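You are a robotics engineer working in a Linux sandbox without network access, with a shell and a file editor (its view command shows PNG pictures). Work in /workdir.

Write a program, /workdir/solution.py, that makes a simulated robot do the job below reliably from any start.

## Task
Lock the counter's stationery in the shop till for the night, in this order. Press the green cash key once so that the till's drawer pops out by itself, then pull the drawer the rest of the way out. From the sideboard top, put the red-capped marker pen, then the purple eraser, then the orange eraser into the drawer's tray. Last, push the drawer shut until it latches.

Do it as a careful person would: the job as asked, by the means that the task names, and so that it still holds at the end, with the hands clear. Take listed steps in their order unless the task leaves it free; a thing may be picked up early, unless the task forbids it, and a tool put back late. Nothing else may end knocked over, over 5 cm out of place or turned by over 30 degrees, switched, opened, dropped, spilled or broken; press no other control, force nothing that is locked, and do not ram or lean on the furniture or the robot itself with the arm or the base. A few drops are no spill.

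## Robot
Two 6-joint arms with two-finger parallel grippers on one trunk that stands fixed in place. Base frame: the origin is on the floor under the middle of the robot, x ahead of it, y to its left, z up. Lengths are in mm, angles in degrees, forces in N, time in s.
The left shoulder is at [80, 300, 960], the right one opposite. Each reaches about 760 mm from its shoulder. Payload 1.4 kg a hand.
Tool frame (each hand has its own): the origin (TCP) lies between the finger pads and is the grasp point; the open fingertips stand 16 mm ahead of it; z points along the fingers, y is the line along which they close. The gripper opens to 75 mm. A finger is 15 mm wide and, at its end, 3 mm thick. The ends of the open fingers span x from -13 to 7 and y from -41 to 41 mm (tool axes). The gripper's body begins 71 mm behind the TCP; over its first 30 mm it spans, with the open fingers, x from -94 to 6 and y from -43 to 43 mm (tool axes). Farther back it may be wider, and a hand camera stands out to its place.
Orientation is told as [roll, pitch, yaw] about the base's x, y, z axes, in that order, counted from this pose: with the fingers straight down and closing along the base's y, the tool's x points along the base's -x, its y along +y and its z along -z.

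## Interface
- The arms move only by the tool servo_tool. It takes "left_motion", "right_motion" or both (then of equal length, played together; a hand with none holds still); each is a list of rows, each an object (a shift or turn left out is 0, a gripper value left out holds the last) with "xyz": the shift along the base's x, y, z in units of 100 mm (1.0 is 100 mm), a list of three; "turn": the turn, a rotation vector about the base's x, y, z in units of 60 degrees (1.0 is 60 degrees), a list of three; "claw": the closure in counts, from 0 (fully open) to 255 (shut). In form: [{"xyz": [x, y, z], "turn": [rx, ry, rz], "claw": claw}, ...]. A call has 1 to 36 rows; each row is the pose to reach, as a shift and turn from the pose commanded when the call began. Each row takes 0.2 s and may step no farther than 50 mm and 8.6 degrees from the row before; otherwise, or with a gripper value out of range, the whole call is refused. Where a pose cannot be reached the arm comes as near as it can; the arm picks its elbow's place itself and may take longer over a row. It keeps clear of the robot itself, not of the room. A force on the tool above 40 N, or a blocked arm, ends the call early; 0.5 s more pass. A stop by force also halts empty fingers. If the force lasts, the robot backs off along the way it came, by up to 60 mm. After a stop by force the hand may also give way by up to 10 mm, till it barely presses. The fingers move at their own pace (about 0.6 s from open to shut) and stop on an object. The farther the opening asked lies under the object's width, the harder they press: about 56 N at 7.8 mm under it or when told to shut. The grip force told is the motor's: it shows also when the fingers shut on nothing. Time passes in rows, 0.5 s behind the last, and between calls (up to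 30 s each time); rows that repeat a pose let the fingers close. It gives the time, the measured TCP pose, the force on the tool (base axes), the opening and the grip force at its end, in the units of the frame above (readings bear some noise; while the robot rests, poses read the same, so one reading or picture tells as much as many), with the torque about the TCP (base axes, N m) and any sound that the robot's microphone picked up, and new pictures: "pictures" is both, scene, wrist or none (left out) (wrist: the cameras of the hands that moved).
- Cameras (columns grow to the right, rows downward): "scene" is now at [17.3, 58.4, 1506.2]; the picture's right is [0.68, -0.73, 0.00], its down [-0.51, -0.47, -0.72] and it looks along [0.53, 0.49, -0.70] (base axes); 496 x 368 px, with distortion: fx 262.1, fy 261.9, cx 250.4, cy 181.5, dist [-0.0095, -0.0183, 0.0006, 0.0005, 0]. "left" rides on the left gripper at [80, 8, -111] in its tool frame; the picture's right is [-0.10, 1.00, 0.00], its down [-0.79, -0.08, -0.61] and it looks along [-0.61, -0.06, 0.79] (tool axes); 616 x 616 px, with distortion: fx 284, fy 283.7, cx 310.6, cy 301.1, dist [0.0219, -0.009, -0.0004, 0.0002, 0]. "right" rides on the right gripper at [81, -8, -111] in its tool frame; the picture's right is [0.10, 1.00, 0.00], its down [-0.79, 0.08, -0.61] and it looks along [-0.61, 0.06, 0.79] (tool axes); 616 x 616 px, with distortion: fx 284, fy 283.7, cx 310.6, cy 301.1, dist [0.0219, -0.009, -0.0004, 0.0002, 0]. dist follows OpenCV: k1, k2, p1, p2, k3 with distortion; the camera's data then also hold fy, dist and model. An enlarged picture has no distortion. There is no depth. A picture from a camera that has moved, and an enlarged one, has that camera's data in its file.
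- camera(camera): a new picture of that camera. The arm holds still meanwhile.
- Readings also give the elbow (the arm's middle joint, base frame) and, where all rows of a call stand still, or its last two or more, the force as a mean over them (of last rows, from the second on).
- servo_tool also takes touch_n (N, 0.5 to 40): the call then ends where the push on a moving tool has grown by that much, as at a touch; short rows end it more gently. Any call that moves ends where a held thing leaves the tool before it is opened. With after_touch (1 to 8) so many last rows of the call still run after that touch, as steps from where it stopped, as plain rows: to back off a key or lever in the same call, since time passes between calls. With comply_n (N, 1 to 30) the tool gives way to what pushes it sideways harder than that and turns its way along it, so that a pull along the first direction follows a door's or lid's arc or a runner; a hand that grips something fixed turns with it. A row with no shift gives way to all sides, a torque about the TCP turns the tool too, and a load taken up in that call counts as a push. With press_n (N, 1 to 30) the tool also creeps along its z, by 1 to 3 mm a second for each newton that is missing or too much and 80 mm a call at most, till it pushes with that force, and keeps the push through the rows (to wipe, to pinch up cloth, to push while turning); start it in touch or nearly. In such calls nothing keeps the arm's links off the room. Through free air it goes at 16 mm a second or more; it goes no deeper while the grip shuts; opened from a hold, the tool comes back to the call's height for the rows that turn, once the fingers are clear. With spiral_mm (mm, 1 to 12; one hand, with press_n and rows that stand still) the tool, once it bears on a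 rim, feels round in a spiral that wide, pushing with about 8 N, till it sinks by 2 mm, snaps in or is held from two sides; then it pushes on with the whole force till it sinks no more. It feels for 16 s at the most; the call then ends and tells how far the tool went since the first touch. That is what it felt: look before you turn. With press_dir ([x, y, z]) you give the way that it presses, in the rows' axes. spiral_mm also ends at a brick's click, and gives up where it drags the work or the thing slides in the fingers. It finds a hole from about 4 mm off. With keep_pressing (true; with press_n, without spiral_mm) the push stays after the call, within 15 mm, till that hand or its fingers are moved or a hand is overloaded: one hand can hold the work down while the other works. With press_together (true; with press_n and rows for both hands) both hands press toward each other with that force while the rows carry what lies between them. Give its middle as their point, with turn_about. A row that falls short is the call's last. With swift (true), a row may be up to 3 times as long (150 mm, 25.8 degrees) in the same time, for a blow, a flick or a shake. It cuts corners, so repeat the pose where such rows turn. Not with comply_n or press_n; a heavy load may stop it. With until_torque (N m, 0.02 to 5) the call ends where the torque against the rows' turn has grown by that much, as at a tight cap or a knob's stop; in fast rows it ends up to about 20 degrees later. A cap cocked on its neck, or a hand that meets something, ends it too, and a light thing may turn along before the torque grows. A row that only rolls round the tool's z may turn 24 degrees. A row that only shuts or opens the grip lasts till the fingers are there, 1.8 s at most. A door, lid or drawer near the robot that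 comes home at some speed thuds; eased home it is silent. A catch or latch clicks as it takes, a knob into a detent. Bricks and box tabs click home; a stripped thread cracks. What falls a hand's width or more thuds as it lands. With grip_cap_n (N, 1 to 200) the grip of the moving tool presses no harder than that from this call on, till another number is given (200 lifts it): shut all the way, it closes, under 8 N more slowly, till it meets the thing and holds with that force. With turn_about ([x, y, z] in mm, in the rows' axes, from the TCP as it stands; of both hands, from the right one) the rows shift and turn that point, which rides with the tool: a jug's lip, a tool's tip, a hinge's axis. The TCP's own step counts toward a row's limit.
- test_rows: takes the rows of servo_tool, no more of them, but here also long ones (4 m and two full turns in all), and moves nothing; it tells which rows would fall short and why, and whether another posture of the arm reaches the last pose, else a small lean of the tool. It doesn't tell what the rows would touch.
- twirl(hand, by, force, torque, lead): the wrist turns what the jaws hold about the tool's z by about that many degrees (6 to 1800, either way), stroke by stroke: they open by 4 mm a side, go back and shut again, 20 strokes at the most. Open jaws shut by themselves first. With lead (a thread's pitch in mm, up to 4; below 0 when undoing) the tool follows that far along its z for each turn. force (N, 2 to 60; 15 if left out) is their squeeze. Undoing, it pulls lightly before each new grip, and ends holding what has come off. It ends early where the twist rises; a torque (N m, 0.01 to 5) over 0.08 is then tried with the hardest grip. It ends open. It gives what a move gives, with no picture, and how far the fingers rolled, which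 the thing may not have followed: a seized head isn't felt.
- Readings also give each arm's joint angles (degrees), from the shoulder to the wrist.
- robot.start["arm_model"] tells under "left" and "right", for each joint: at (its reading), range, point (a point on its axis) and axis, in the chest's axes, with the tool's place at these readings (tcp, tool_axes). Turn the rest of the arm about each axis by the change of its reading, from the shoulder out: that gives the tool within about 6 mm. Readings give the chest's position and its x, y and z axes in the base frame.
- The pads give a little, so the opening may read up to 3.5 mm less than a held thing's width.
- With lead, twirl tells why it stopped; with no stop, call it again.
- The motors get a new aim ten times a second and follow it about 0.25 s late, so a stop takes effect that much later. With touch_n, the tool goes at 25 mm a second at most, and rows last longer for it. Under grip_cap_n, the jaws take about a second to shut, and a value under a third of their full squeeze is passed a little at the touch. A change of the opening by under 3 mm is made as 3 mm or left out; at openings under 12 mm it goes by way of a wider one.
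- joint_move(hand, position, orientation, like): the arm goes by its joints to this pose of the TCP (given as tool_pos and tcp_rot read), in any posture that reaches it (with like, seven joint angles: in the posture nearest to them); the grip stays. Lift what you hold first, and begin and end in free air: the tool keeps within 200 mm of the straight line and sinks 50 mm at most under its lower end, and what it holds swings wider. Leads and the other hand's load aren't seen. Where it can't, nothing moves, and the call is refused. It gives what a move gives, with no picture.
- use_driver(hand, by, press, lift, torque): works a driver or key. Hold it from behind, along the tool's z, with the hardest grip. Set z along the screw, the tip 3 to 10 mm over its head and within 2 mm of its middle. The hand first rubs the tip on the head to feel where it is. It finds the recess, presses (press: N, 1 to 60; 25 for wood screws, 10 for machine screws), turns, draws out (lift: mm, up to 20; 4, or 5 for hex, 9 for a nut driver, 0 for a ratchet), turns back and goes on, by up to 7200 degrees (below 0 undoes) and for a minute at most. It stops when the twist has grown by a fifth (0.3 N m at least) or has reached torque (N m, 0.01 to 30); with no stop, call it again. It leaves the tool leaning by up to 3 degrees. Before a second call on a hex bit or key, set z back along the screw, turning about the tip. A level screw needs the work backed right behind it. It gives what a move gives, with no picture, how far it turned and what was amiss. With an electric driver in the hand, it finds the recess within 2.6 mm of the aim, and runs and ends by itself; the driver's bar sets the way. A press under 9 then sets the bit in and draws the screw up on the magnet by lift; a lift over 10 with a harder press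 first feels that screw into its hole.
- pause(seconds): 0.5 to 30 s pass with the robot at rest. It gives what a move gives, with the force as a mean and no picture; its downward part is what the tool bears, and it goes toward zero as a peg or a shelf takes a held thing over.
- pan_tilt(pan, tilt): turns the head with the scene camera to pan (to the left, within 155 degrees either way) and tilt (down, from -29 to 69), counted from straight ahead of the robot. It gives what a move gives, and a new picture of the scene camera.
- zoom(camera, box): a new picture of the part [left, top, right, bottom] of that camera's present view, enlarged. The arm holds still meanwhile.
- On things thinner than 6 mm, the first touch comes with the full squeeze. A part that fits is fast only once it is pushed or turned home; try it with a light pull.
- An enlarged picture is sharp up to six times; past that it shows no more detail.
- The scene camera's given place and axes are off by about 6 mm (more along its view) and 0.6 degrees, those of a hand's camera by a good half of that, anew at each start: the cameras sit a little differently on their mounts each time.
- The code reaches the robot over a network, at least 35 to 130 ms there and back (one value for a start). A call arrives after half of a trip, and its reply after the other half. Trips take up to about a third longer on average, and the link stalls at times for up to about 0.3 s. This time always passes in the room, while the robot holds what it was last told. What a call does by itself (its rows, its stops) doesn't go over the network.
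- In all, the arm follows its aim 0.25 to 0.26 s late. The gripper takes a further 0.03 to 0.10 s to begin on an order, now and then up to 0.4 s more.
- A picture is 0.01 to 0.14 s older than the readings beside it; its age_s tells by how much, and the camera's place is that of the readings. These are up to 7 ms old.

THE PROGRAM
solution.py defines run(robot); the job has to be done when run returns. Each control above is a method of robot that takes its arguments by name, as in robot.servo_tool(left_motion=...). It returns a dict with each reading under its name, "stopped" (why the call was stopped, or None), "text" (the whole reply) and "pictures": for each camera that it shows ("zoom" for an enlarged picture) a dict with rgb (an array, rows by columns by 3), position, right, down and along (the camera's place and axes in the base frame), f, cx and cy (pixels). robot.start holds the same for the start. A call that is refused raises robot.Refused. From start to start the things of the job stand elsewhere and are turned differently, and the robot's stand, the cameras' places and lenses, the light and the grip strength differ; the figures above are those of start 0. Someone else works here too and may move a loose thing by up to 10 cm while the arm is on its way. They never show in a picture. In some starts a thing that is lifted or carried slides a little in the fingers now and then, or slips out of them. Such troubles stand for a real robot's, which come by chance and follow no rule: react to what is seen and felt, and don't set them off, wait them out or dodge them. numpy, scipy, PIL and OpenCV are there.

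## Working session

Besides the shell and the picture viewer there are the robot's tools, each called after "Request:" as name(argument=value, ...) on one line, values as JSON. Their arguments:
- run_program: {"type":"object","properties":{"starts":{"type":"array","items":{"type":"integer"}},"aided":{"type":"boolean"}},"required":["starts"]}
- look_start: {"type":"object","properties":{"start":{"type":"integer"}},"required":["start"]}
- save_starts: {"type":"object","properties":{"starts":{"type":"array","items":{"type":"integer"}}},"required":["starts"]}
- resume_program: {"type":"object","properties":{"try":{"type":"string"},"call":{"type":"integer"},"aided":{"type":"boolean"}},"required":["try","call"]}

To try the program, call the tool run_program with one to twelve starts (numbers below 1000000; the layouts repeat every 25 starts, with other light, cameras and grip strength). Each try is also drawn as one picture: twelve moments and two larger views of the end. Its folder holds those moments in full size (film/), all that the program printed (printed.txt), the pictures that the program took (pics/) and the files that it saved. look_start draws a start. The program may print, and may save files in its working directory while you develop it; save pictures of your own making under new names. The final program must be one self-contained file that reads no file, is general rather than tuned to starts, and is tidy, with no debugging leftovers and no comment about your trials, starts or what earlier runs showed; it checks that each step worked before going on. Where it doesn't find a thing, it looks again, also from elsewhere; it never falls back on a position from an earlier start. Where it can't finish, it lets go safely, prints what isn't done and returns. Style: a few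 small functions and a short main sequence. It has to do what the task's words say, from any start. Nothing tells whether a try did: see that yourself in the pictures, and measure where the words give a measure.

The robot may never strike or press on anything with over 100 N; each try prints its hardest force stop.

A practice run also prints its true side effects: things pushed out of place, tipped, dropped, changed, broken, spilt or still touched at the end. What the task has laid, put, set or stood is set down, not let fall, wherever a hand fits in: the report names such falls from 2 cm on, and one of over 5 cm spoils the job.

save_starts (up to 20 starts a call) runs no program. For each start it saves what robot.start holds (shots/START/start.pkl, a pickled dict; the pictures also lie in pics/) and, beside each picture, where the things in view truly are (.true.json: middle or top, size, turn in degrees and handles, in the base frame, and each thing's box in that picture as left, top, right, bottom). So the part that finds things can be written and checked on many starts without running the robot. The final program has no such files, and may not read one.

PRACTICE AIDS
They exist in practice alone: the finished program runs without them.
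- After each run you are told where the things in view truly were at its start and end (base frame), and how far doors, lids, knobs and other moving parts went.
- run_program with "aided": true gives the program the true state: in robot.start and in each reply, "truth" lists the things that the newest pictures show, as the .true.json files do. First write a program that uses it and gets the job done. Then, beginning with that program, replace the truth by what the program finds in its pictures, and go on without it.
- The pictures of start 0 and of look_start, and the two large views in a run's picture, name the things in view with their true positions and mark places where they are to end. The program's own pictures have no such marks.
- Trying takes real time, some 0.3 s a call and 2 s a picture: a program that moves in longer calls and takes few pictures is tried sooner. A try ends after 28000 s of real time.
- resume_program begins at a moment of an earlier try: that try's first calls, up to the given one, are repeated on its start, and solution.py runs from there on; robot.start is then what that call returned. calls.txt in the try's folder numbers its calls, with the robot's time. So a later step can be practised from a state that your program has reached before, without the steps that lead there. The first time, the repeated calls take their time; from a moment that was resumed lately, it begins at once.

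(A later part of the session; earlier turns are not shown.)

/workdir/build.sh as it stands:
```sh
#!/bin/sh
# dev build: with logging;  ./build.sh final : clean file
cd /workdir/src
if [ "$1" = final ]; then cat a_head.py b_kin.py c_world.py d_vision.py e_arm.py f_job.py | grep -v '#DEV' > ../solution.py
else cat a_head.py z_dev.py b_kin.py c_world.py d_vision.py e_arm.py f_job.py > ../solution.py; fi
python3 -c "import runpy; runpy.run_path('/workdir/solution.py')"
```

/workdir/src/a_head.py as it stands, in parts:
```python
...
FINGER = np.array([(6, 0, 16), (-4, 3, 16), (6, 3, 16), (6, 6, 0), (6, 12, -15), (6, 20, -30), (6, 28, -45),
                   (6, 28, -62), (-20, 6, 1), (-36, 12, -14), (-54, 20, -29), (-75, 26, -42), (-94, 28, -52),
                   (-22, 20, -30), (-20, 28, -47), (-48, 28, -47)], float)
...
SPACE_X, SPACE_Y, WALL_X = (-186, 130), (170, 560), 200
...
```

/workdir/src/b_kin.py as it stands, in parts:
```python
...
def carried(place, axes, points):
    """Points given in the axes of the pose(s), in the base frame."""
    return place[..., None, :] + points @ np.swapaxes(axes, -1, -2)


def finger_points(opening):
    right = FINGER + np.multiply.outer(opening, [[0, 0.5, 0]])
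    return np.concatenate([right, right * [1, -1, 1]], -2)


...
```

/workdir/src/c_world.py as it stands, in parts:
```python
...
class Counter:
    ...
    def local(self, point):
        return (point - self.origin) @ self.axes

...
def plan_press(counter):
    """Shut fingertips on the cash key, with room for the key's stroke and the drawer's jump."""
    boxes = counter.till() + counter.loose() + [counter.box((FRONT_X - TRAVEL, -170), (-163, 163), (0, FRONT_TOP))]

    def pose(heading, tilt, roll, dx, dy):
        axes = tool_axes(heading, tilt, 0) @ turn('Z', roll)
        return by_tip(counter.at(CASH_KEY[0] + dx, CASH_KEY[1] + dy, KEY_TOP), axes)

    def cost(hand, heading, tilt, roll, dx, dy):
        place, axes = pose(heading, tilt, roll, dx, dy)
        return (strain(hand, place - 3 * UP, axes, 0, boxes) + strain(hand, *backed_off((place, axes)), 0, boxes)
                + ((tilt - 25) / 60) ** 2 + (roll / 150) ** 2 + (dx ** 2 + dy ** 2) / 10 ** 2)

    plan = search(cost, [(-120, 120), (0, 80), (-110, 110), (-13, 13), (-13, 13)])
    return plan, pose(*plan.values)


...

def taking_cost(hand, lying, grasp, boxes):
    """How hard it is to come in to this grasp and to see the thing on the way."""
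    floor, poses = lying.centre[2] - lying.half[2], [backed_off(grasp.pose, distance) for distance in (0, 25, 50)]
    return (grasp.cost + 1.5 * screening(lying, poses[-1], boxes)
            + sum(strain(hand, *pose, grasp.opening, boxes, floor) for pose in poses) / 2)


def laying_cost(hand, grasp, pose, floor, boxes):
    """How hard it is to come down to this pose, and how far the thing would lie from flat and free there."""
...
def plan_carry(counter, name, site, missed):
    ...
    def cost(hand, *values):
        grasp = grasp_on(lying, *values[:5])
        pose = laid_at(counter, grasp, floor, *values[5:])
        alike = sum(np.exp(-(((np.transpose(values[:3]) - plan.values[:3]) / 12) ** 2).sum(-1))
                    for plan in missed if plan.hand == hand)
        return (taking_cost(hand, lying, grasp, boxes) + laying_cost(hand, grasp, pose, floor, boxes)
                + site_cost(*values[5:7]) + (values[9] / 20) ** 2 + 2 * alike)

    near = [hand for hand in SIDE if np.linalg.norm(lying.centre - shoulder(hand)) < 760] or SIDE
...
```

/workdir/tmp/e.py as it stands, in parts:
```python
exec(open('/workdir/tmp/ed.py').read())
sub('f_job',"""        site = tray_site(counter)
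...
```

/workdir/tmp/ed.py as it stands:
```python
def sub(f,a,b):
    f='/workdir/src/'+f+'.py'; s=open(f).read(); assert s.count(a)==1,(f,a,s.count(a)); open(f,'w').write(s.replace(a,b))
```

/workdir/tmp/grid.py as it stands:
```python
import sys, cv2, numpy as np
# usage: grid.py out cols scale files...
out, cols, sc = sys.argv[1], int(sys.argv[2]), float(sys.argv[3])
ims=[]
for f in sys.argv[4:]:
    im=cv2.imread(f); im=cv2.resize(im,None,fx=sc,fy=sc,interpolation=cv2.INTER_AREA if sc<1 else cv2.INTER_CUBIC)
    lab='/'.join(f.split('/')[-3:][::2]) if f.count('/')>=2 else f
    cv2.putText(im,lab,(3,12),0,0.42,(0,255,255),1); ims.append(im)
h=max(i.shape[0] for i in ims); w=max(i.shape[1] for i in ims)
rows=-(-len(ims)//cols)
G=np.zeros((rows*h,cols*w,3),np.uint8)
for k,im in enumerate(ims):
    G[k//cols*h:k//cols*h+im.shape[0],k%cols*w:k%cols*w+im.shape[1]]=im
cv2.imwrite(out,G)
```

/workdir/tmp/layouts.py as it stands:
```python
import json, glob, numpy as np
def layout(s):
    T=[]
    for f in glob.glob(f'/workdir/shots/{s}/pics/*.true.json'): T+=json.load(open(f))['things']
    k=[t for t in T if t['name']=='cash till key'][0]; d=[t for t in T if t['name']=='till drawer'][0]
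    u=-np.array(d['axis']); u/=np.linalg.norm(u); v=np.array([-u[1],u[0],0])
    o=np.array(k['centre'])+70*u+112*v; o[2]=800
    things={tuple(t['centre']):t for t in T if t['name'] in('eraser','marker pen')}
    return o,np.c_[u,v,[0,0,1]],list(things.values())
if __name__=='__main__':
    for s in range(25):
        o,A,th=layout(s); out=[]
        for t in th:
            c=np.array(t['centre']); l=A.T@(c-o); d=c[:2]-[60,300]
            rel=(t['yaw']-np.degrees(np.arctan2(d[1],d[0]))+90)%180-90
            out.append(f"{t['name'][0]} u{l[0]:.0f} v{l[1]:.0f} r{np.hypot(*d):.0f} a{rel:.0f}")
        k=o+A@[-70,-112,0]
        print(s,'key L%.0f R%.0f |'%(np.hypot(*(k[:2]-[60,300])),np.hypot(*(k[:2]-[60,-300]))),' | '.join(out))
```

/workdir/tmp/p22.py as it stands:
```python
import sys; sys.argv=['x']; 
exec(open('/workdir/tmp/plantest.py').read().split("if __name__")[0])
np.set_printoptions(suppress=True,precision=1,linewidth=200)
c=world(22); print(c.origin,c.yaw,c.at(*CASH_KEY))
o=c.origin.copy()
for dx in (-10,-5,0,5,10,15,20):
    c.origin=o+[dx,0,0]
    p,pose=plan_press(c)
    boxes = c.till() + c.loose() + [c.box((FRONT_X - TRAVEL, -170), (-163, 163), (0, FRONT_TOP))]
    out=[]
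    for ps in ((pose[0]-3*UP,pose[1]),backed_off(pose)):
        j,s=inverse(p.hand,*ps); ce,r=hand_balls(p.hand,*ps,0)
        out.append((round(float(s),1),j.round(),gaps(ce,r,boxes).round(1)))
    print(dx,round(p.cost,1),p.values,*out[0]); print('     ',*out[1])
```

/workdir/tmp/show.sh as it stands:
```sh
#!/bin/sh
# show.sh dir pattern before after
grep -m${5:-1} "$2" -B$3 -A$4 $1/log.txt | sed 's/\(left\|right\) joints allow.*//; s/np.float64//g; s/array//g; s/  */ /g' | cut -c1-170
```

View /workdir/tmp/g.png

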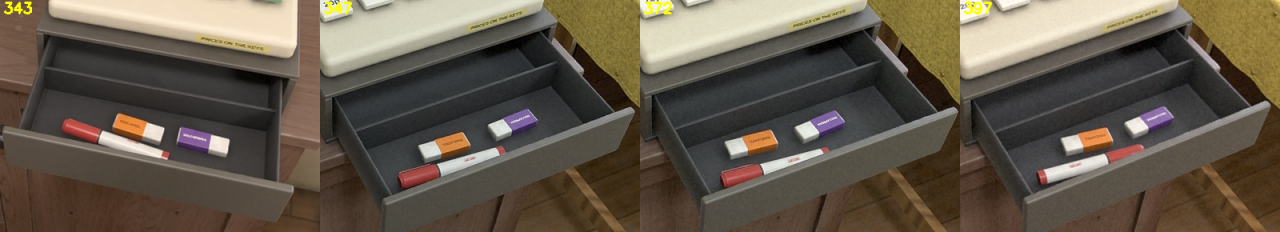

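```bash
cd /workdir && tmp/show.sh runs/015_start397 PRESS 0 52 2 | grep -v seen | cut -c1-120 | sed -n 9,80p; echo; tmp/show.sh runs/015_start372 "stopped in row" 14 12 | cut -c1-260
```

```text
 close_in 40 (([-1.9, 11.4, -4.5]), (0.4), (0.76))
PRESS Plan(cost=(22.62364947561847), hand='left', values=([-14.1, 69.3, 99.3, -13. , 13. ]))
 travel (0, 0) 0.0
 .32s l at [ 761.8 136.4 1004. ] err [ 0.2 1.8 -20.1] 1.7 F [-1.4, 1.0, -2.7] w 0.0 
 .33s l at [ 762.6 136.1 1007.9] err [ 1. 1.5 -11.7] 1.0 F [8.6, -2.9, 0.4] w 0.0 
 close_in 85 (([-1.4, -1.1, -4.8]), (-0.1), (0.66))
 .34s l at [772.5 132. 980.5] err [-1.3 1.9 3.9] 0.3 F [-8.3, 2.7, 0.6] w 0.0 
 close_in 40 (([-1. , -2.9, -3.6]), (0.5), (0.76))
 .35s l at [785.7 127.3 956.6] err [-0.5 2.1 4.8] 0.3 F [-10.8, 3.6, 1.4] w 0.0 
 .36s l at [785.9 126.5 954.2] err [-0.7 2.5 6.4] 0.3 F [-6.2, 2.0, 1.1] w 0.0 
 .37s l at [786.4 125.8 948.6] err [-0.4 2.6 4.8] 0.3 F [-5.2, 1.8, 1.6] w 0.0 
 .38s l at [787. 124.2 952.3] err [ 0.3 1.3 12.5] 1.0 F [1.4, -0.6, 1.6] w 0.0 
 .39s l at [787.2 124.3 948.9] err [ 0.5 1.4 13.1] 0.9 F [-0.1, 0.0, 2.0] w 0.0 
 .40s l at [786.5 124.3 942. ] err [ 0.4 0.8 10.2] 0.9 F [-0.8, 0.3, 1.4] w 0.0 
 .40s l at [786.7 124.8 941.5] err [ 0.7 0.8 13.7] 1.1 F [-5.5, 2.4, 2.4] w 0.0 
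 .41s l at [787.3 124.3 941.3] err [ 1.3 0.3 17.5] 1.6 F [0.5, 0.0, 2.3] w 0.0 
 .42s l at [788.4 124.5 940.9] err [ 2.4 0.5 21.1] 2.2 F [0.3, 1.3, 2.0] w 0.0 
 .43s l at [788.5 123.8 940.9] err [ 2.5 -0.2 25.1] 2.6 F [0.1, 0.2, 3.2] w 0.0 
 .44s l at [789.1 123.8 941.6] err [ 3.1 -0.2 29.8] 3.4 F [-6.5, 3.2, 3.8] w 0.0 
 .45s l at [789.8 123.8 942.3] err [ 3.8 -0.2 34.5] 3.8 F [-0.4, 0.1, 4.3] w 0.0 
 .46s l at [790.1 123.6 943. ] err [ 4.1 -0.4 39.2] 4.4 F [0.6, 0.8, 4.4] w 0.0 
 .46s l at [790.7 123. 943.2] err [ 4.7 -1. 43.4] 4.8 F [-7.3, 2.1, 5.3] w 0.0 
 .47s l at [791.5 123. 943.5] err [ 5.5 -1. 47.7] 5.4 F [-13.2, 3.9, 5.5] w 0.0 
 pressed 3.6965982931067174 False
 .48s l at [792.6 123.1 945.1] err [ 6.6 -0.9 54.3] 6.3 F [0.6, 0.0, 5.7] w 0.0 
 .49s l at [777.2 129.3 957.6] err [ -1. -1.2 -14.3] 0.8 F [5.4, -1.6, -2.9] w 0.0 
 .51s l at [ 767.6 132.2 1004.2] err [ 1.5 -1.3 -5.7] 0.4 F [-1.1, 1.5, -1.0] w 0.0 
 travel (4, 0) 0.02
 .55s l at [ 434.7 752.7 1013.8] err [ 1.5 0.8 -9.4] 0.9 F [7.9, 8.0, 2.0] w 0.0 
 .60s l at [-114.6 625.5 1032.6] err [-0.6 2.7 -3.7] 0.5 F [0.6, 1.1, -0.1] w 0.0 
 .61s l at [-147.2 564.6 1040.8] err [-2.4 2.5 -2.7] 0.6 F [-1.8, 1.8, 0.9] w 0.0 
SURVEY drawer -1.0
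PRESS Plan(cost=(22.58378861955186), hand='left', values=([-15.9, 69. , 96.3, -13. , 13. ]))
 travel (0, 4) 0.0
 .67s l at [ 328.8 777.2 1029.8] err [-0.6 -2.9 2.7] 0.5 F [-6.3, -8.9, -4.3] w 0.0 
 .72s l at [ 754.8 180.5 1073.4] err [-4.2 1.3 3.5] 0.5 F [-11.0, 2.6, -2.3] w 0.0 
 .73s l at [ 758.7 134. 1030.6] err [-2.3 1.1 6.3] 0.4 F [-7.8, 1.9, -0.2] w 0.0 
 .74s l at [ 759.4 133.8 1029.5] err [-1.6 0.9 8.7] 0.5 F [7.7, -2.3, 2.5] w 0.0 
 close_in 85 (([-0.2, 5.2, -6. ]), (0.1), (0.72))
 .76s l at [771.4 133.1 980.6] err [-2.8 -1.2 5. ] 0.3 F [-7.6, 1.2, 0.9] w 0.0 
 close_in 40 (([ 0.9, 3.5, -3.9]), (0.6), (0.75))
 .77s l at [785.2 128.9 958.3] err [-2. -0.3 6.7] 0.3 F [-8.2, 2.2, 1.4] w 0.0 
 .78s l at [785.9 128.3 950.3] err [-2.5 -1.1 2.7] 0.6 F [-8.7, 3.0, 0.6] w 0.0 
 .79s l at [787.1 128.6 950.9] err [-2.1 -1.4 7.3] 0.4 F [-5.9, 1.4, 1.1] w 0.0 
 .80s l at [787.7 128.4 949.2] err [-1.5 -1.6 9.6] 0.5 F [-4.0, 0.4, 1.6] w 0.0 
 .80s l at [787.7 127.6 944.7] err [-1.5 -2.4 9.1] 0.6 F [8.0, -3.5, 2.1] w 0.0 
 .81s l at [788.2 128.9 943.1] err [-0.7 -2.1 11.5] 0.7 F [0.7, -0.8, 2.1] w 0.0 
 .82s l at [788.7 129.3 941.6] err [-0.2 -1.7 14. ] 1.0 F [0.3, -1.3, 1.8] w 0.0 
 .83s l at [789.1 129.1 941.2] err [ 0.2 -1.9 17.6] 1.6 F [0.2, -0.7, 3.2] w 0.0 
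 .84s l at [789.8 128.9 939.9] err [ 0.9 -2.1 20.3] 1.9 F [-5.2, 1.1, 2.5] w 0.0 
 .85s l at [790.5 128.5 939.9] err [ 1.6 -2.5 24.3] 2.6 F [4.7, -2.6, 2.6] w 0.0 

 .151s l at [443.2 364.5 905.1] err [1.9 1.5 5. ] 0.6 F [1.9, 1.7, 1.2] w 58.4 
 .151s l at [436.4 346.9 899. ] err [ 0.3 0.4 -3.3] 0.6 F [3.8, 3.6, -0.8] w 58.4 
 close_in 85 (([ 1. , -11.4, -5.4]), (-1.3), (0.75))
 .152s l at [446.4 349. 854.5] err [0.3 4.8 4. ] 0.7 F [-1.5, -0.9, 1.0] w 58.4 
 close_in 40 (([ 2.1, -14. , -4.9]), (-1.9), (0.64))
 .154s l at [448.2 345.2 854.8] err [1. 3.6 3.9] 0.7 F [-0.2, 0.4, 0.9] w 58.4 
 .154s l at [452.9 339.3 828.2] err [2.3 4.3 4.6] 0.9 F [-0.5, 0.4, 2.5] w 58.4 
 .155s l at [450.8 335.1 823.9] err [1.5 2.6 4.3] 0.8 F [-0.1, 0.3, 1.7] w 58.4 
 .156s l at [450.8 334.9 820.2] err [1.6 2.5 4.6] 0.9 F [0.2, 0.9, 3.0] w 58.4 
 .157s l at [451.1 334.7 816.3] err [2. 2.3 4.7] 0.8 F [0.0, 0.0, 2.5] w 58.4 
 .157s l at [451.4 334.5 812.3] err [2.6 2. 4.7] 0.9 F [-0.1, 0.6, 2.8] w 58.4 
 .158s l at [451.6 335.5 811. ] err [3.2 2.7 7.4] 1.0 F [2.5, 1.1, 3.9] w 58.4 
 .159s l at [451.9 334.6 810.6] err [ 3.5 1.8 11. ] 1.0 F [-0.4, 1.7, 6.8] w 58.4 
 .160s l at [452. 334.8 810.5] err [ 3.6 2. 14.9] 1.0 F [-2.5, 0.6, 6.8] w 58.4 
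 .161s l at [448.2 331.1 812.8] err [0. 0. 0.] 0.0 F [-1.9, 0.1, 0.5] w 35.3 stopped in row 1 (left hand): the force on the tool passed its limit at 40 N (the readings ar
 touched -1.1463255018741165 [-2.4 -3.9 1.2] width 35.3
 .162s l at [449.2 332.5 812.2] err [ 1. 1.4 -0.6] 0.8 F [-1.1, -0.2, 1.3] w 58.4 
 .163s l at [446.2 343.3 854. ] err [-0.2 0.1 -6.8] 0.4 F [1.4, -0.1, -1.5] w 58.4 
 .164s l at [445. 350.8 892.7] err [ 2. 0.9 -7.4] 0.6 F [-0.7, -1.0, -2.2] w 58.4 
 travel (0, 0) 0.0
 .168s l at [ -19.2 636.5 1008.5] err [ 5.5 2.9 -4.4] 1.7 F [1.3, -4.9, -3.9] w 58.4 
 .170s l at [-141.9 565. 1035.9] err [ 2.9 2.9 -7.6] 2.1 F [-2.2, 3.3, 0.5] w 58.4 
SURVEY drawer 153.0
 seen marker pen [-285.5 42.3 25. ] -50 0.7 base [550.1 90.8 825. ]
 seen purple eraser [-188.6 295.6 6. ] 120 0.96 base [441.9 339.6 806. ]
 seen orange eraser [-149.9 201.7 6. ] 41 0.86 base [535.3 299.6 806. ]
CARRY purple eraser Plan(cost=(2.762578852297487), hand='left', values=([ -51.5, 29.2, 1.8, -0. , 35.9, -250.3, -43.2, -42.4, 44.3, 6. ]))
```

```bash
cd /workdir && python3 tmp/layouts.py | sed 's/key.*R[0-9]* |//; s/ r[0-9]*//g' | paste - - | cut -c1-170; grep -n "161\.\|160\.\|152\.\|153\." runs/015_start372/calls.txt | cut -c1-100 | head; ls runs/015_start372/pics | grep png | sed -n 15,40p | tr '\n' ' '
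```

```text
0  e u-11 v215 a50	1  m u-71 v265 a-65 | e u-170 v234 a-17 | e u4 v218 a-6
2  m u-106 v392 a-4 | e u-165 v214 a-1 | e u-56 v204 a3	3  m u-124 v231 a13 | e u-180 v318 a-71 | e u31 v217 a-43
4  m u-167 v396 a-89 | e u-55 v282 a-33 | e u-34 v353 a50	5  m u-93 v394 a39 | e u-151 v205 a5 | e u-46 v280 a15
6  m u-74 v340 a-68 | e u-142 v213 a-75	7  m u-160 v376 a-51 | e u-21 v290 a83 | e u-50 v192 a26
8  m u-94 v401 a-1 | e u-172 v264 a-45 | e u6 v210 a52	9  m u-133 v309 a4 | e u-32 v307 a-58 | e u-95 v238 a-35
10  m u-147 v306 a-79 | e u-40 v338 a54 | e u-45 v243 a33	11  m u-124 v326 a46 | e u-91 v252 a-86 | e u-16 v272 a-75
12  m u-140 v374 a64 | e u-149 v250 a32 | e u-64 v270 a-79	13  m u-142 v373 a88 | e u-150 v252 a-88 | e u-93 v219 a-78
14  m u-133 v427 a44 | e u-173 v309 a-58 | e u-29 v283 a-49	15  m u-120 v319 a42 | e u-109 v214 a30 | e u5 v216 a-83
16  m u-142 v326 a-4 | e u-147 v256 a44 | e u-70 v219 a-56	17  m u-101 v383 a-4 | e u-159 v280 a-59 | e u-74 v297 a-4
18  m u-161 v321 a80 | e u-58 v338 a79 | e u-61 v260 a-80	19  m u-134 v248 a-23 | e u-19 v223 a28
20  e u-90 v273 a-15 | e u64 v218 a-11	21  m u-62 v371 a59 | e u-157 v263 a-22 | e u-34 v252 a54
22  m u-83 v372 a77 | e u-174 v290 a-69 | e u-146 v201 a41	23  m u-133 v410 a17 | e u-172 v331 a72 | e u-26 v281 a80
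24  e u-63 v301 a-8 | e u78 v225 a-17	
108:108 152.5 s servo_tool
109:109 152.6 s camera
110:110 153.5 s servo_tool
119:119 160.6 s servo_tool
120:120 161.5 s servo_tool
080_zoom.png 081_zoom.png 085_left.png 087_left.png 121_zoom.png 122_zoom.png 127_left.png 129_left.png 147_zoom.png 148_zoom.png 153_left.png 155_left.png 184_zoom.png 185_zoom.png 190_left.png 192_left.png 220_zoom.png 221_zoom.png 246_zoom.png 247_zoom.png 
```

```bash
cd /workdir && python3 tmp/grid.py tmp/g.png 2 1 runs/015_start372/pics/127_left.png runs/015_start372/pics/129_left.png runs/015_start372/pics/122_zoom.png runs/015_start372/pics/148_zoom.png
```

```text
(no output)
```

View /workdir/tmp/g.png

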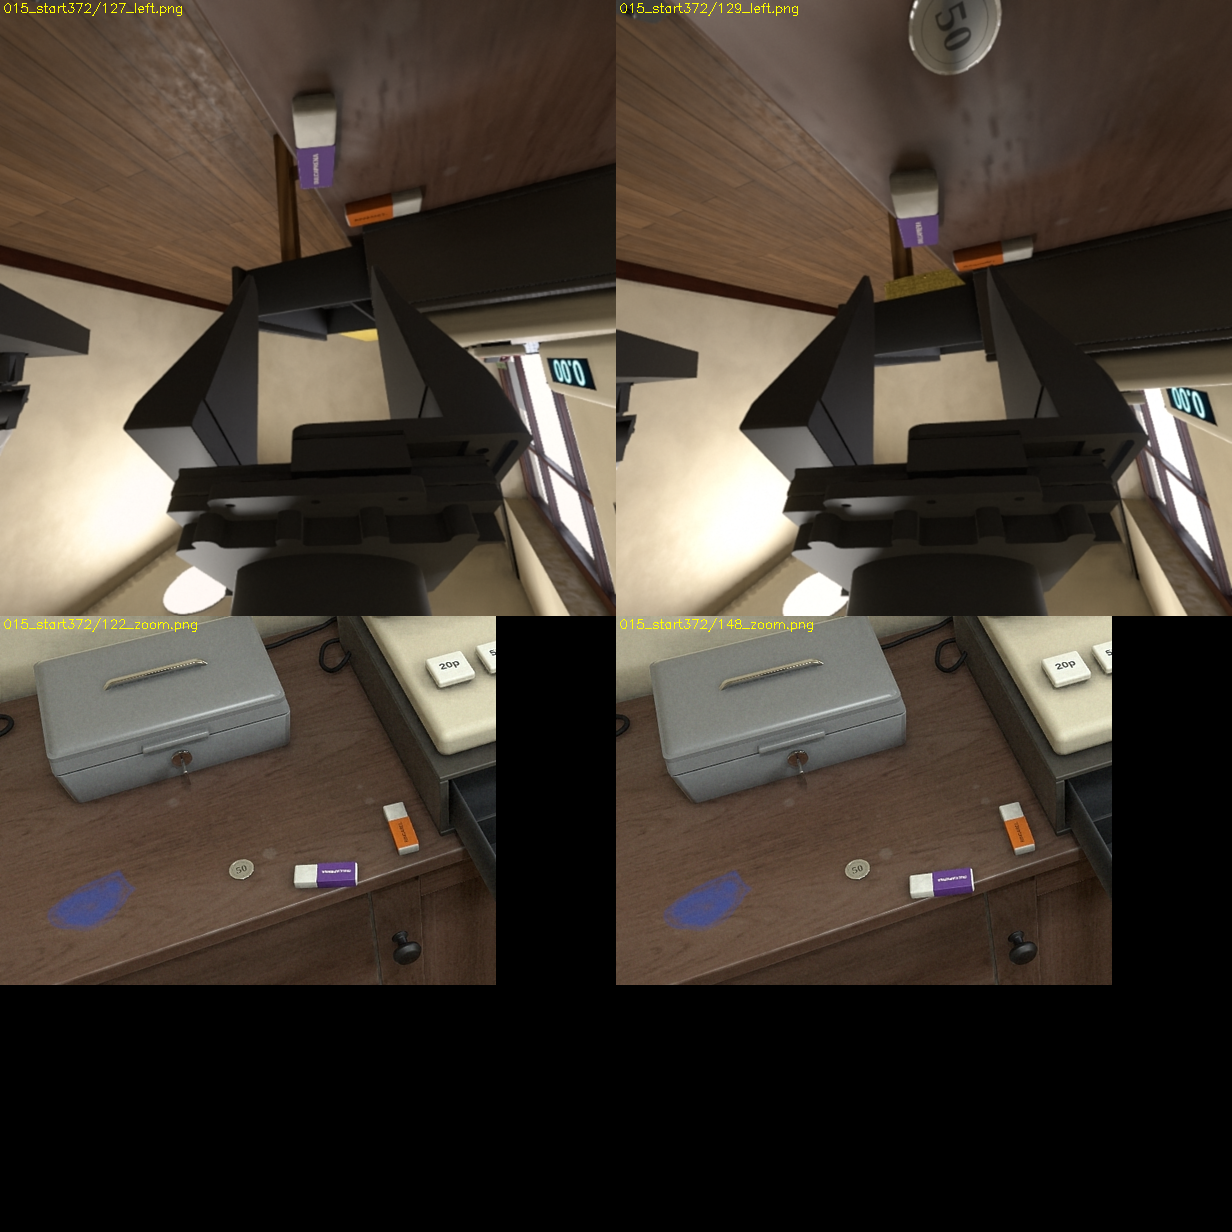

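```bash
cd /workdir && python3 tmp/plantest.py carry 1 3 4 7 8 14 17 18 21 22 23 > tmp/before.txt; python3 - <<'E'
exec(open('/workdir/tmp/ed.py').read())
sub('c_world',"(0, 80), (-110, 110), (-13, 13), (-13, 13)])","(0, 80), (-65, 65), (-13, 13), (-13, 13)])")
sub('c_world',"""def taking_cost(hand, lying, grasp, boxes):
""","""def snagging(counter, grasp):
    \"\"\"A finger beyond the sideboard's edge catches on it as it closes, unless it stands higher than the other.\"\"\"
    tips = counter.local(carried(*grasp.pose, finger_points(grasp.opening)[..., ::len(FINGER), :]))
    beyond = np.diff(np.clip((SPACE_X[0] + 4 - tips[..., 0]) / 10, 0, 1))[..., 0]
    slope = np.diff(tips[..., 2])[..., 0] / grasp.opening
    return 3 * np.maximum(abs(beyond) - beyond * slope / 0.13, 0) ** 2


def taking_cost(hand, lying, grasp, boxes):
""")
sub('c_world',"""        return (taking_cost(hand, lying, grasp, boxes) + laying_cost(hand, grasp, pose, floor, boxes)
                + site_cost(*values[5:7]) + (values[9] / 20) ** 2 + 2 * alike)
""","""        return (taking_cost(hand, lying, grasp, boxes) + snagging(counter, grasp) + 2 * alike
                + laying_cost(hand, grasp, pose, floor, boxes) + site_cost(*values[5:7]) + (values[9] / 20) ** 2)
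""")
E
python3 tmp/p22.py | grep -v '^  '| cut -c1-100; python3 tmp/plantest.py carry 1 3 4 7 8 14 17 18 21 22 23 > tmp/after.txt; diff <(cut -d']' -f1 tmp/before.txt) <(cut -d']' -f1 tmp/after.txt) | grep '^[<>]' | sed 's/  */ /g'
```

```text
[778.3 254.7 800. ] 45.0 [808. 126. 938.]
-10 4.8 [  1.3  71.7 -46.8  -9.7   6.1] 9.0 [-15.  66.  43.   0. -15. -52.] [ 1.9  0.2  0.5  5.  12.
-5 5.7 [  0.1  71.9 -46.  -10.8   8.8] 7.6 [-14.  66.  42.   0. -14. -51.] [ 1.8  0.2  0.5  5.  12.5
0 6.8 [ -0.7  72.1 -45.1 -11.6  10.7] 5.2 [-14.  68.  40.   1. -13. -49.] [ 1.7  0.2  0.5  4.9 12.4 
5 8.2 [ -2.4  73.  -42.3 -13.   12.6] 4.0 [-13.  68.  39.   0. -10. -46.] [ 1.5  0.2  0.5  4.9 12.4 
10 13.6 [ -3.7  74.4 -37.7 -13.   13. ] 1.6 [-13.  70.  36.  -0.  -9. -40.] [ 1.1  0.2  0.4  5.  12.
15 22.6 [ -3.4  74.8 -39.1 -13.   12.9] -1.8 [-13.  71.  34.  -0.  -9. -42.] [ 1.2  0.1  0.4  5.  12
20 31.9 [ -2.6  76.  -43.  -13.   13. ] -2.7 [-13.  72.  34.  -2. -10. -46.] [ 1.3 -0.2  0.5  5.  12
Still running in the background as job /tmp/bash_jobs.1000/a09935f21da2 (pid 5159).
```

```bash
tail -n +9 /tmp/bash_jobs.1000/a09935f21da2/stdout; cd /workdir; awk '{print $NF}' tmp/after.txt | tr '\n' ' '; uptime; ps aux --sort=-%cpu | head -4 | cut -c1-150
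```

```text
< 1 pur l 1.2 take 0.1 w22 skew -1 [ -7. 30. 1. -0. 36. -251. -78. -45. 31. 6.
< 1 ora l 5.2 take 2.8 w22 skew 5 [ 19. 47. -2. -5. 24. -245. 3. -47. 31. 6.
< 3 mar l 1.6 take 0.5 w18 skew 0 [ 27. 36. -4. -1. 34. -280. -32. -53. 36. -6.
< 3 pur l 2.1 take 0.1 w22 skew -0 [ -48. 29. 1. 0. 36. -247. -85. -44. 31. 11.
< 3 ora l 10.4 take 9.7 w22 skew -12 [ -34. 32. 12. -3. 36. -261. 85. -46. 29. 2.
< 4 mar l 1.6 take 0.4 w18 skew 4 [ -82. 34. 4. -1. 36. -279. 48. -96. 34. -4.
< 4 pur l 1.7 take 0.3 w22 skew -0 [ -41. 43. 1. 0. 36. -249. -61. -89. 41. 11.
< 4 ora l 7.5 take 1.4 w22 skew -9 [ 39. 44. -8. -1. 35. -241. 84. 68. 22. -15.
< 7 mar l 1.4 take 0.1 w18 skew -0 [ -56. 30. -1. -1. 36. -280. 48. -97. 30. -5.
< 7 pur l 4.4 take 3.3 w62 skew 3 [ -16. 45. 0. -0. 36. -243. -39. -2. 44. -7.
< 7 ora l 10.3 take 8.5 w22 skew -20 [ -16. 44. -17. 1. 9. -267. -95. -23. 41. -17.
> 1 pur l 1.7 take 0.5 w22 skew -1 [ -7. 33. -6. -0. 36. -251. -85. -45. 33. 5.
> 1 ora l 5.1 take 2.8 w22 skew 5 [ 19. 47. -2. -4. 24. -245. -4. -46. 31. 5.
> 3 mar l 1.6 take 0.5 w18 skew 1 [ 28. 36. -4. -1. 34. -280. -31. -53. 36. -6.
> 3 pur l 2.5 take 0.5 w22 skew -0 [ -48. 27. -6. 1. 36. -245. -84. -44. 31. 12.
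> 3 ora l 10.3 take 9.7 w22 skew -12 [ -34. 32. 12. -3. 36. -263. 72. 46. 27. 2.
> 4 mar l 2.9 take 1.5 w18 skew -0 [ 94. 30. -7. -2. 19. -280. 47. -97. 32. -4.
> 4 pur l 1.6 take 0.3 w22 skew -1 [ -42. 43. 1. 0. 36. -253. -66. -73. 43. 1.
> 4 ora l 3.8 take 1.3 w22 skew -8 [ 40. 46. -6. -3. 35. -245. 17. -92. 31. 8.
> 7 mar l 1.4 take 0.1 w18 skew 1 [ -55. 29. -1. 0. 34. -279. 50. -97. 30. -5.
> 7 pur l 4.4 take 3.3 w62 skew 3 [ -16. 45. 0. -0. 36. -244. -39. -2. 44. -7.
> 7 ora l 11.0 take 8.6 w22 skew -18 [ -14. 34. -19. 0. 9. -243. 43. -93. 27. 6.
< 8 pur r 1.3 take 0.5 w22 skew 5 [ -78. 9. 4. -0. 36. -254. -70. 87. 9. -4.
< 8 ora r 11.6 take 8.2 w22 skew -18 [ 1. 50. -14. -0. 9. -242. 11. 90. 33. -12.
< 14 mar l 2.8 take 0.4 w18 skew 0 [ 45. 45. 0. -2. 36. -272. 50. -92. 47. 0.
< 14 pur l 4.5 take 0.2 w22 skew 1 [ -68. 37. 2. 0. 36. -261. -65. -26. 48. -21.
< 14 ora l 10.4 take 6.5 w22 skew 17 [ -43. 53. 16. -5. 35. -240. 60. -90. 38. 15.
< 17 mar l 2.5 take 0.4 w18 skew 3 [ -10. 43. 1. 0. 35. -274. 56. -92. 45. -2.
< 17 pur r 3.7 take 3.4 w62 skew 2 [ 13. 49. 1. -0. 36. -249. -60. -0. 35. 1.
< 17 ora l 4.5 take 0.2 w22 skew 0 [ -20. 38. 1. -1. 36. -238. 46. -92. 31. 21.
< 18 mar l 1.4 take 0.2 w18 skew -2 [ 84. 25. -3. -0. 36. -279. 43. -97. 25. -5.
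< 18 pur l 3.2 take 3.0 w62 skew 2 [ -3. 37. 0. 0. 36. -248. -59. -0. 35. -1.
< 18 ora l 3.3 take 2.7 w62 skew -0 [ 9. 36. -0. -0. 36. -246. 26. -4. 36. 2.
> 8 pur r 2.9 take 2.5 w62 skew -0 [ 7. 21. -0. -0. 36. -249. -67. -0. 26. -3.
> 8 ora r 10.9 take 8.2 w22 skew -16 [ 3. 49. -15. -0. 9. -285. -84. -85. 32. -15.
> 14 mar l 2.8 take 0.4 w18 skew -0 [ 45. 45. 0. -2. 36. -272. 50. -92. 47. 0.
> 14 pur l 5.2 take 1.0 w22 skew 8 [ -61. 41. -6. 1. 35. -258. -61. -19. 47. -21.
> 14 ora l 10.4 take 6.5 w22 skew 17 [ -43. 53. 16. -5. 36. -240. 57. -90. 37. 16.
> 17 mar l 2.5 take 0.9 w18 skew -0 [ -13. 44. -7. -2. 36. -277. 49. -94. 46. -4.
> 17 pur r 3.7 take 3.4 w62 skew 3 [ 14. 49. 0. -0. 36. -247. -60. -0. 38. 0.
> 17 ora l 3.9 take 0.3 w22 skew -0 [ -20. 37. 2. -1. 36. -239. 56. -92. 32. 19.
> 18 mar l 1.8 take 0.4 w18 skew -0 [ 86. 27. -4. 0. 27. -279. 2. -97. 27. -4.
> 18 pur l 3.3 take 3.0 w62 skew 2 [ -3. 37. 0. -0. 36. -246. -59. -1. 37. 1.
> 18 ora l 3.8 take 2.7 w62 skew -0 [ 9. 36. -0. -0. 36. -242. 25. -3. 41. -1.
< 21 ora l 4.7 take 4.2 w62 skew 5 [ -42. 49. 1. -0. 36. -245. 8. -1. 39. 1.
> 21 ora l 4.7 take 4.2 w62 skew 5 [ -42. 49. 1. -1. 36. -245. 8. -1. 39. 1.
< 22 pur l 1.9 take 0.2 w22 skew -0 [ -64. 38. 1. -0. 36. -249. -53. -45. 45. 11.
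< 22 ora l 4.1 take 3.0 w62 skew 2 [ -48. 45. 0. -0. 36. -244. 45. 37. 39. -3.
< 23 mar l 1.9 take 0.4 w18 skew 0 [ 4. 43. -1. -2. 36. -279. 50. -95. 45. -5.
< 23 pur r 1.2 take 0.2 w22 skew -0 [ 49. 35. -0. 0. 36. -257. -70. 0. 30. -0.
< 23 ora l 5.4 take 3.8 w62 skew 4 [ -28. 46. 1. -0. 36. -242. 47. -6. 45. -7.
> 22 pur l 2.3 take 0.7 w22 skew 0 [ -64. 42. -6. -0. 36. -249. -53. -45. 45. 10.
> 22 ora l 4.2 take 3.0 w62 skew 2 [ -48. 45. 0. -0. 36. -244. 46. 38. 39. -3.
> 23 mar l 1.9 take 0.4 w18 skew -0 [ 4. 43. -1. -2. 36. -279. 50. -95. 45. -5.
> 23 pur r 1.7 take 0.6 w22 skew -1 [ 48. 36. 6. 0. 36. -257. -70. -0. 32. 0.
> 23 ora l 5.4 take 3.8 w62 skew 4 [ -28. 46. 1. -0. 36. -242. 48. -6. 45. -7.
np.float64(52.909424736025585)) 6.8s 7.1s 7.2s 7.0s 6.8s 7.1s 7.0s 7.1s 6.7s 14.0s 6.9s 13.9s 13.8s 13.6s 6.7s 6.9s 13.8s 6.9s 7.3s 14.5s 14.7s 6.4s 6.7s 7.2s 7.2s 14.3s 7.1s 6.9s 6.9s 6.6s 13.3s 13.7s 14.0s  16:46:48 up  2:26,  0 users,  load average: 0.93, 0.94, 0.99
USER       PID %CPU %MEM    VSZ   RSS TTY      STAT START   TIME COMMAND
root         1  0.5  0.3  66024 13992 ?        S<Ll 14:20   0:47 /process_api --firecracker-init --addr 0.0.0.0:2024 --max-ws-buffer-size 32768 --bloc
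root      2305  0.3  0.0      0     0 ?        I    15:08   0:21 [kdamond.0]
```

```bash
cd /workdir && ./build.sh
```

```text
(no output)
```

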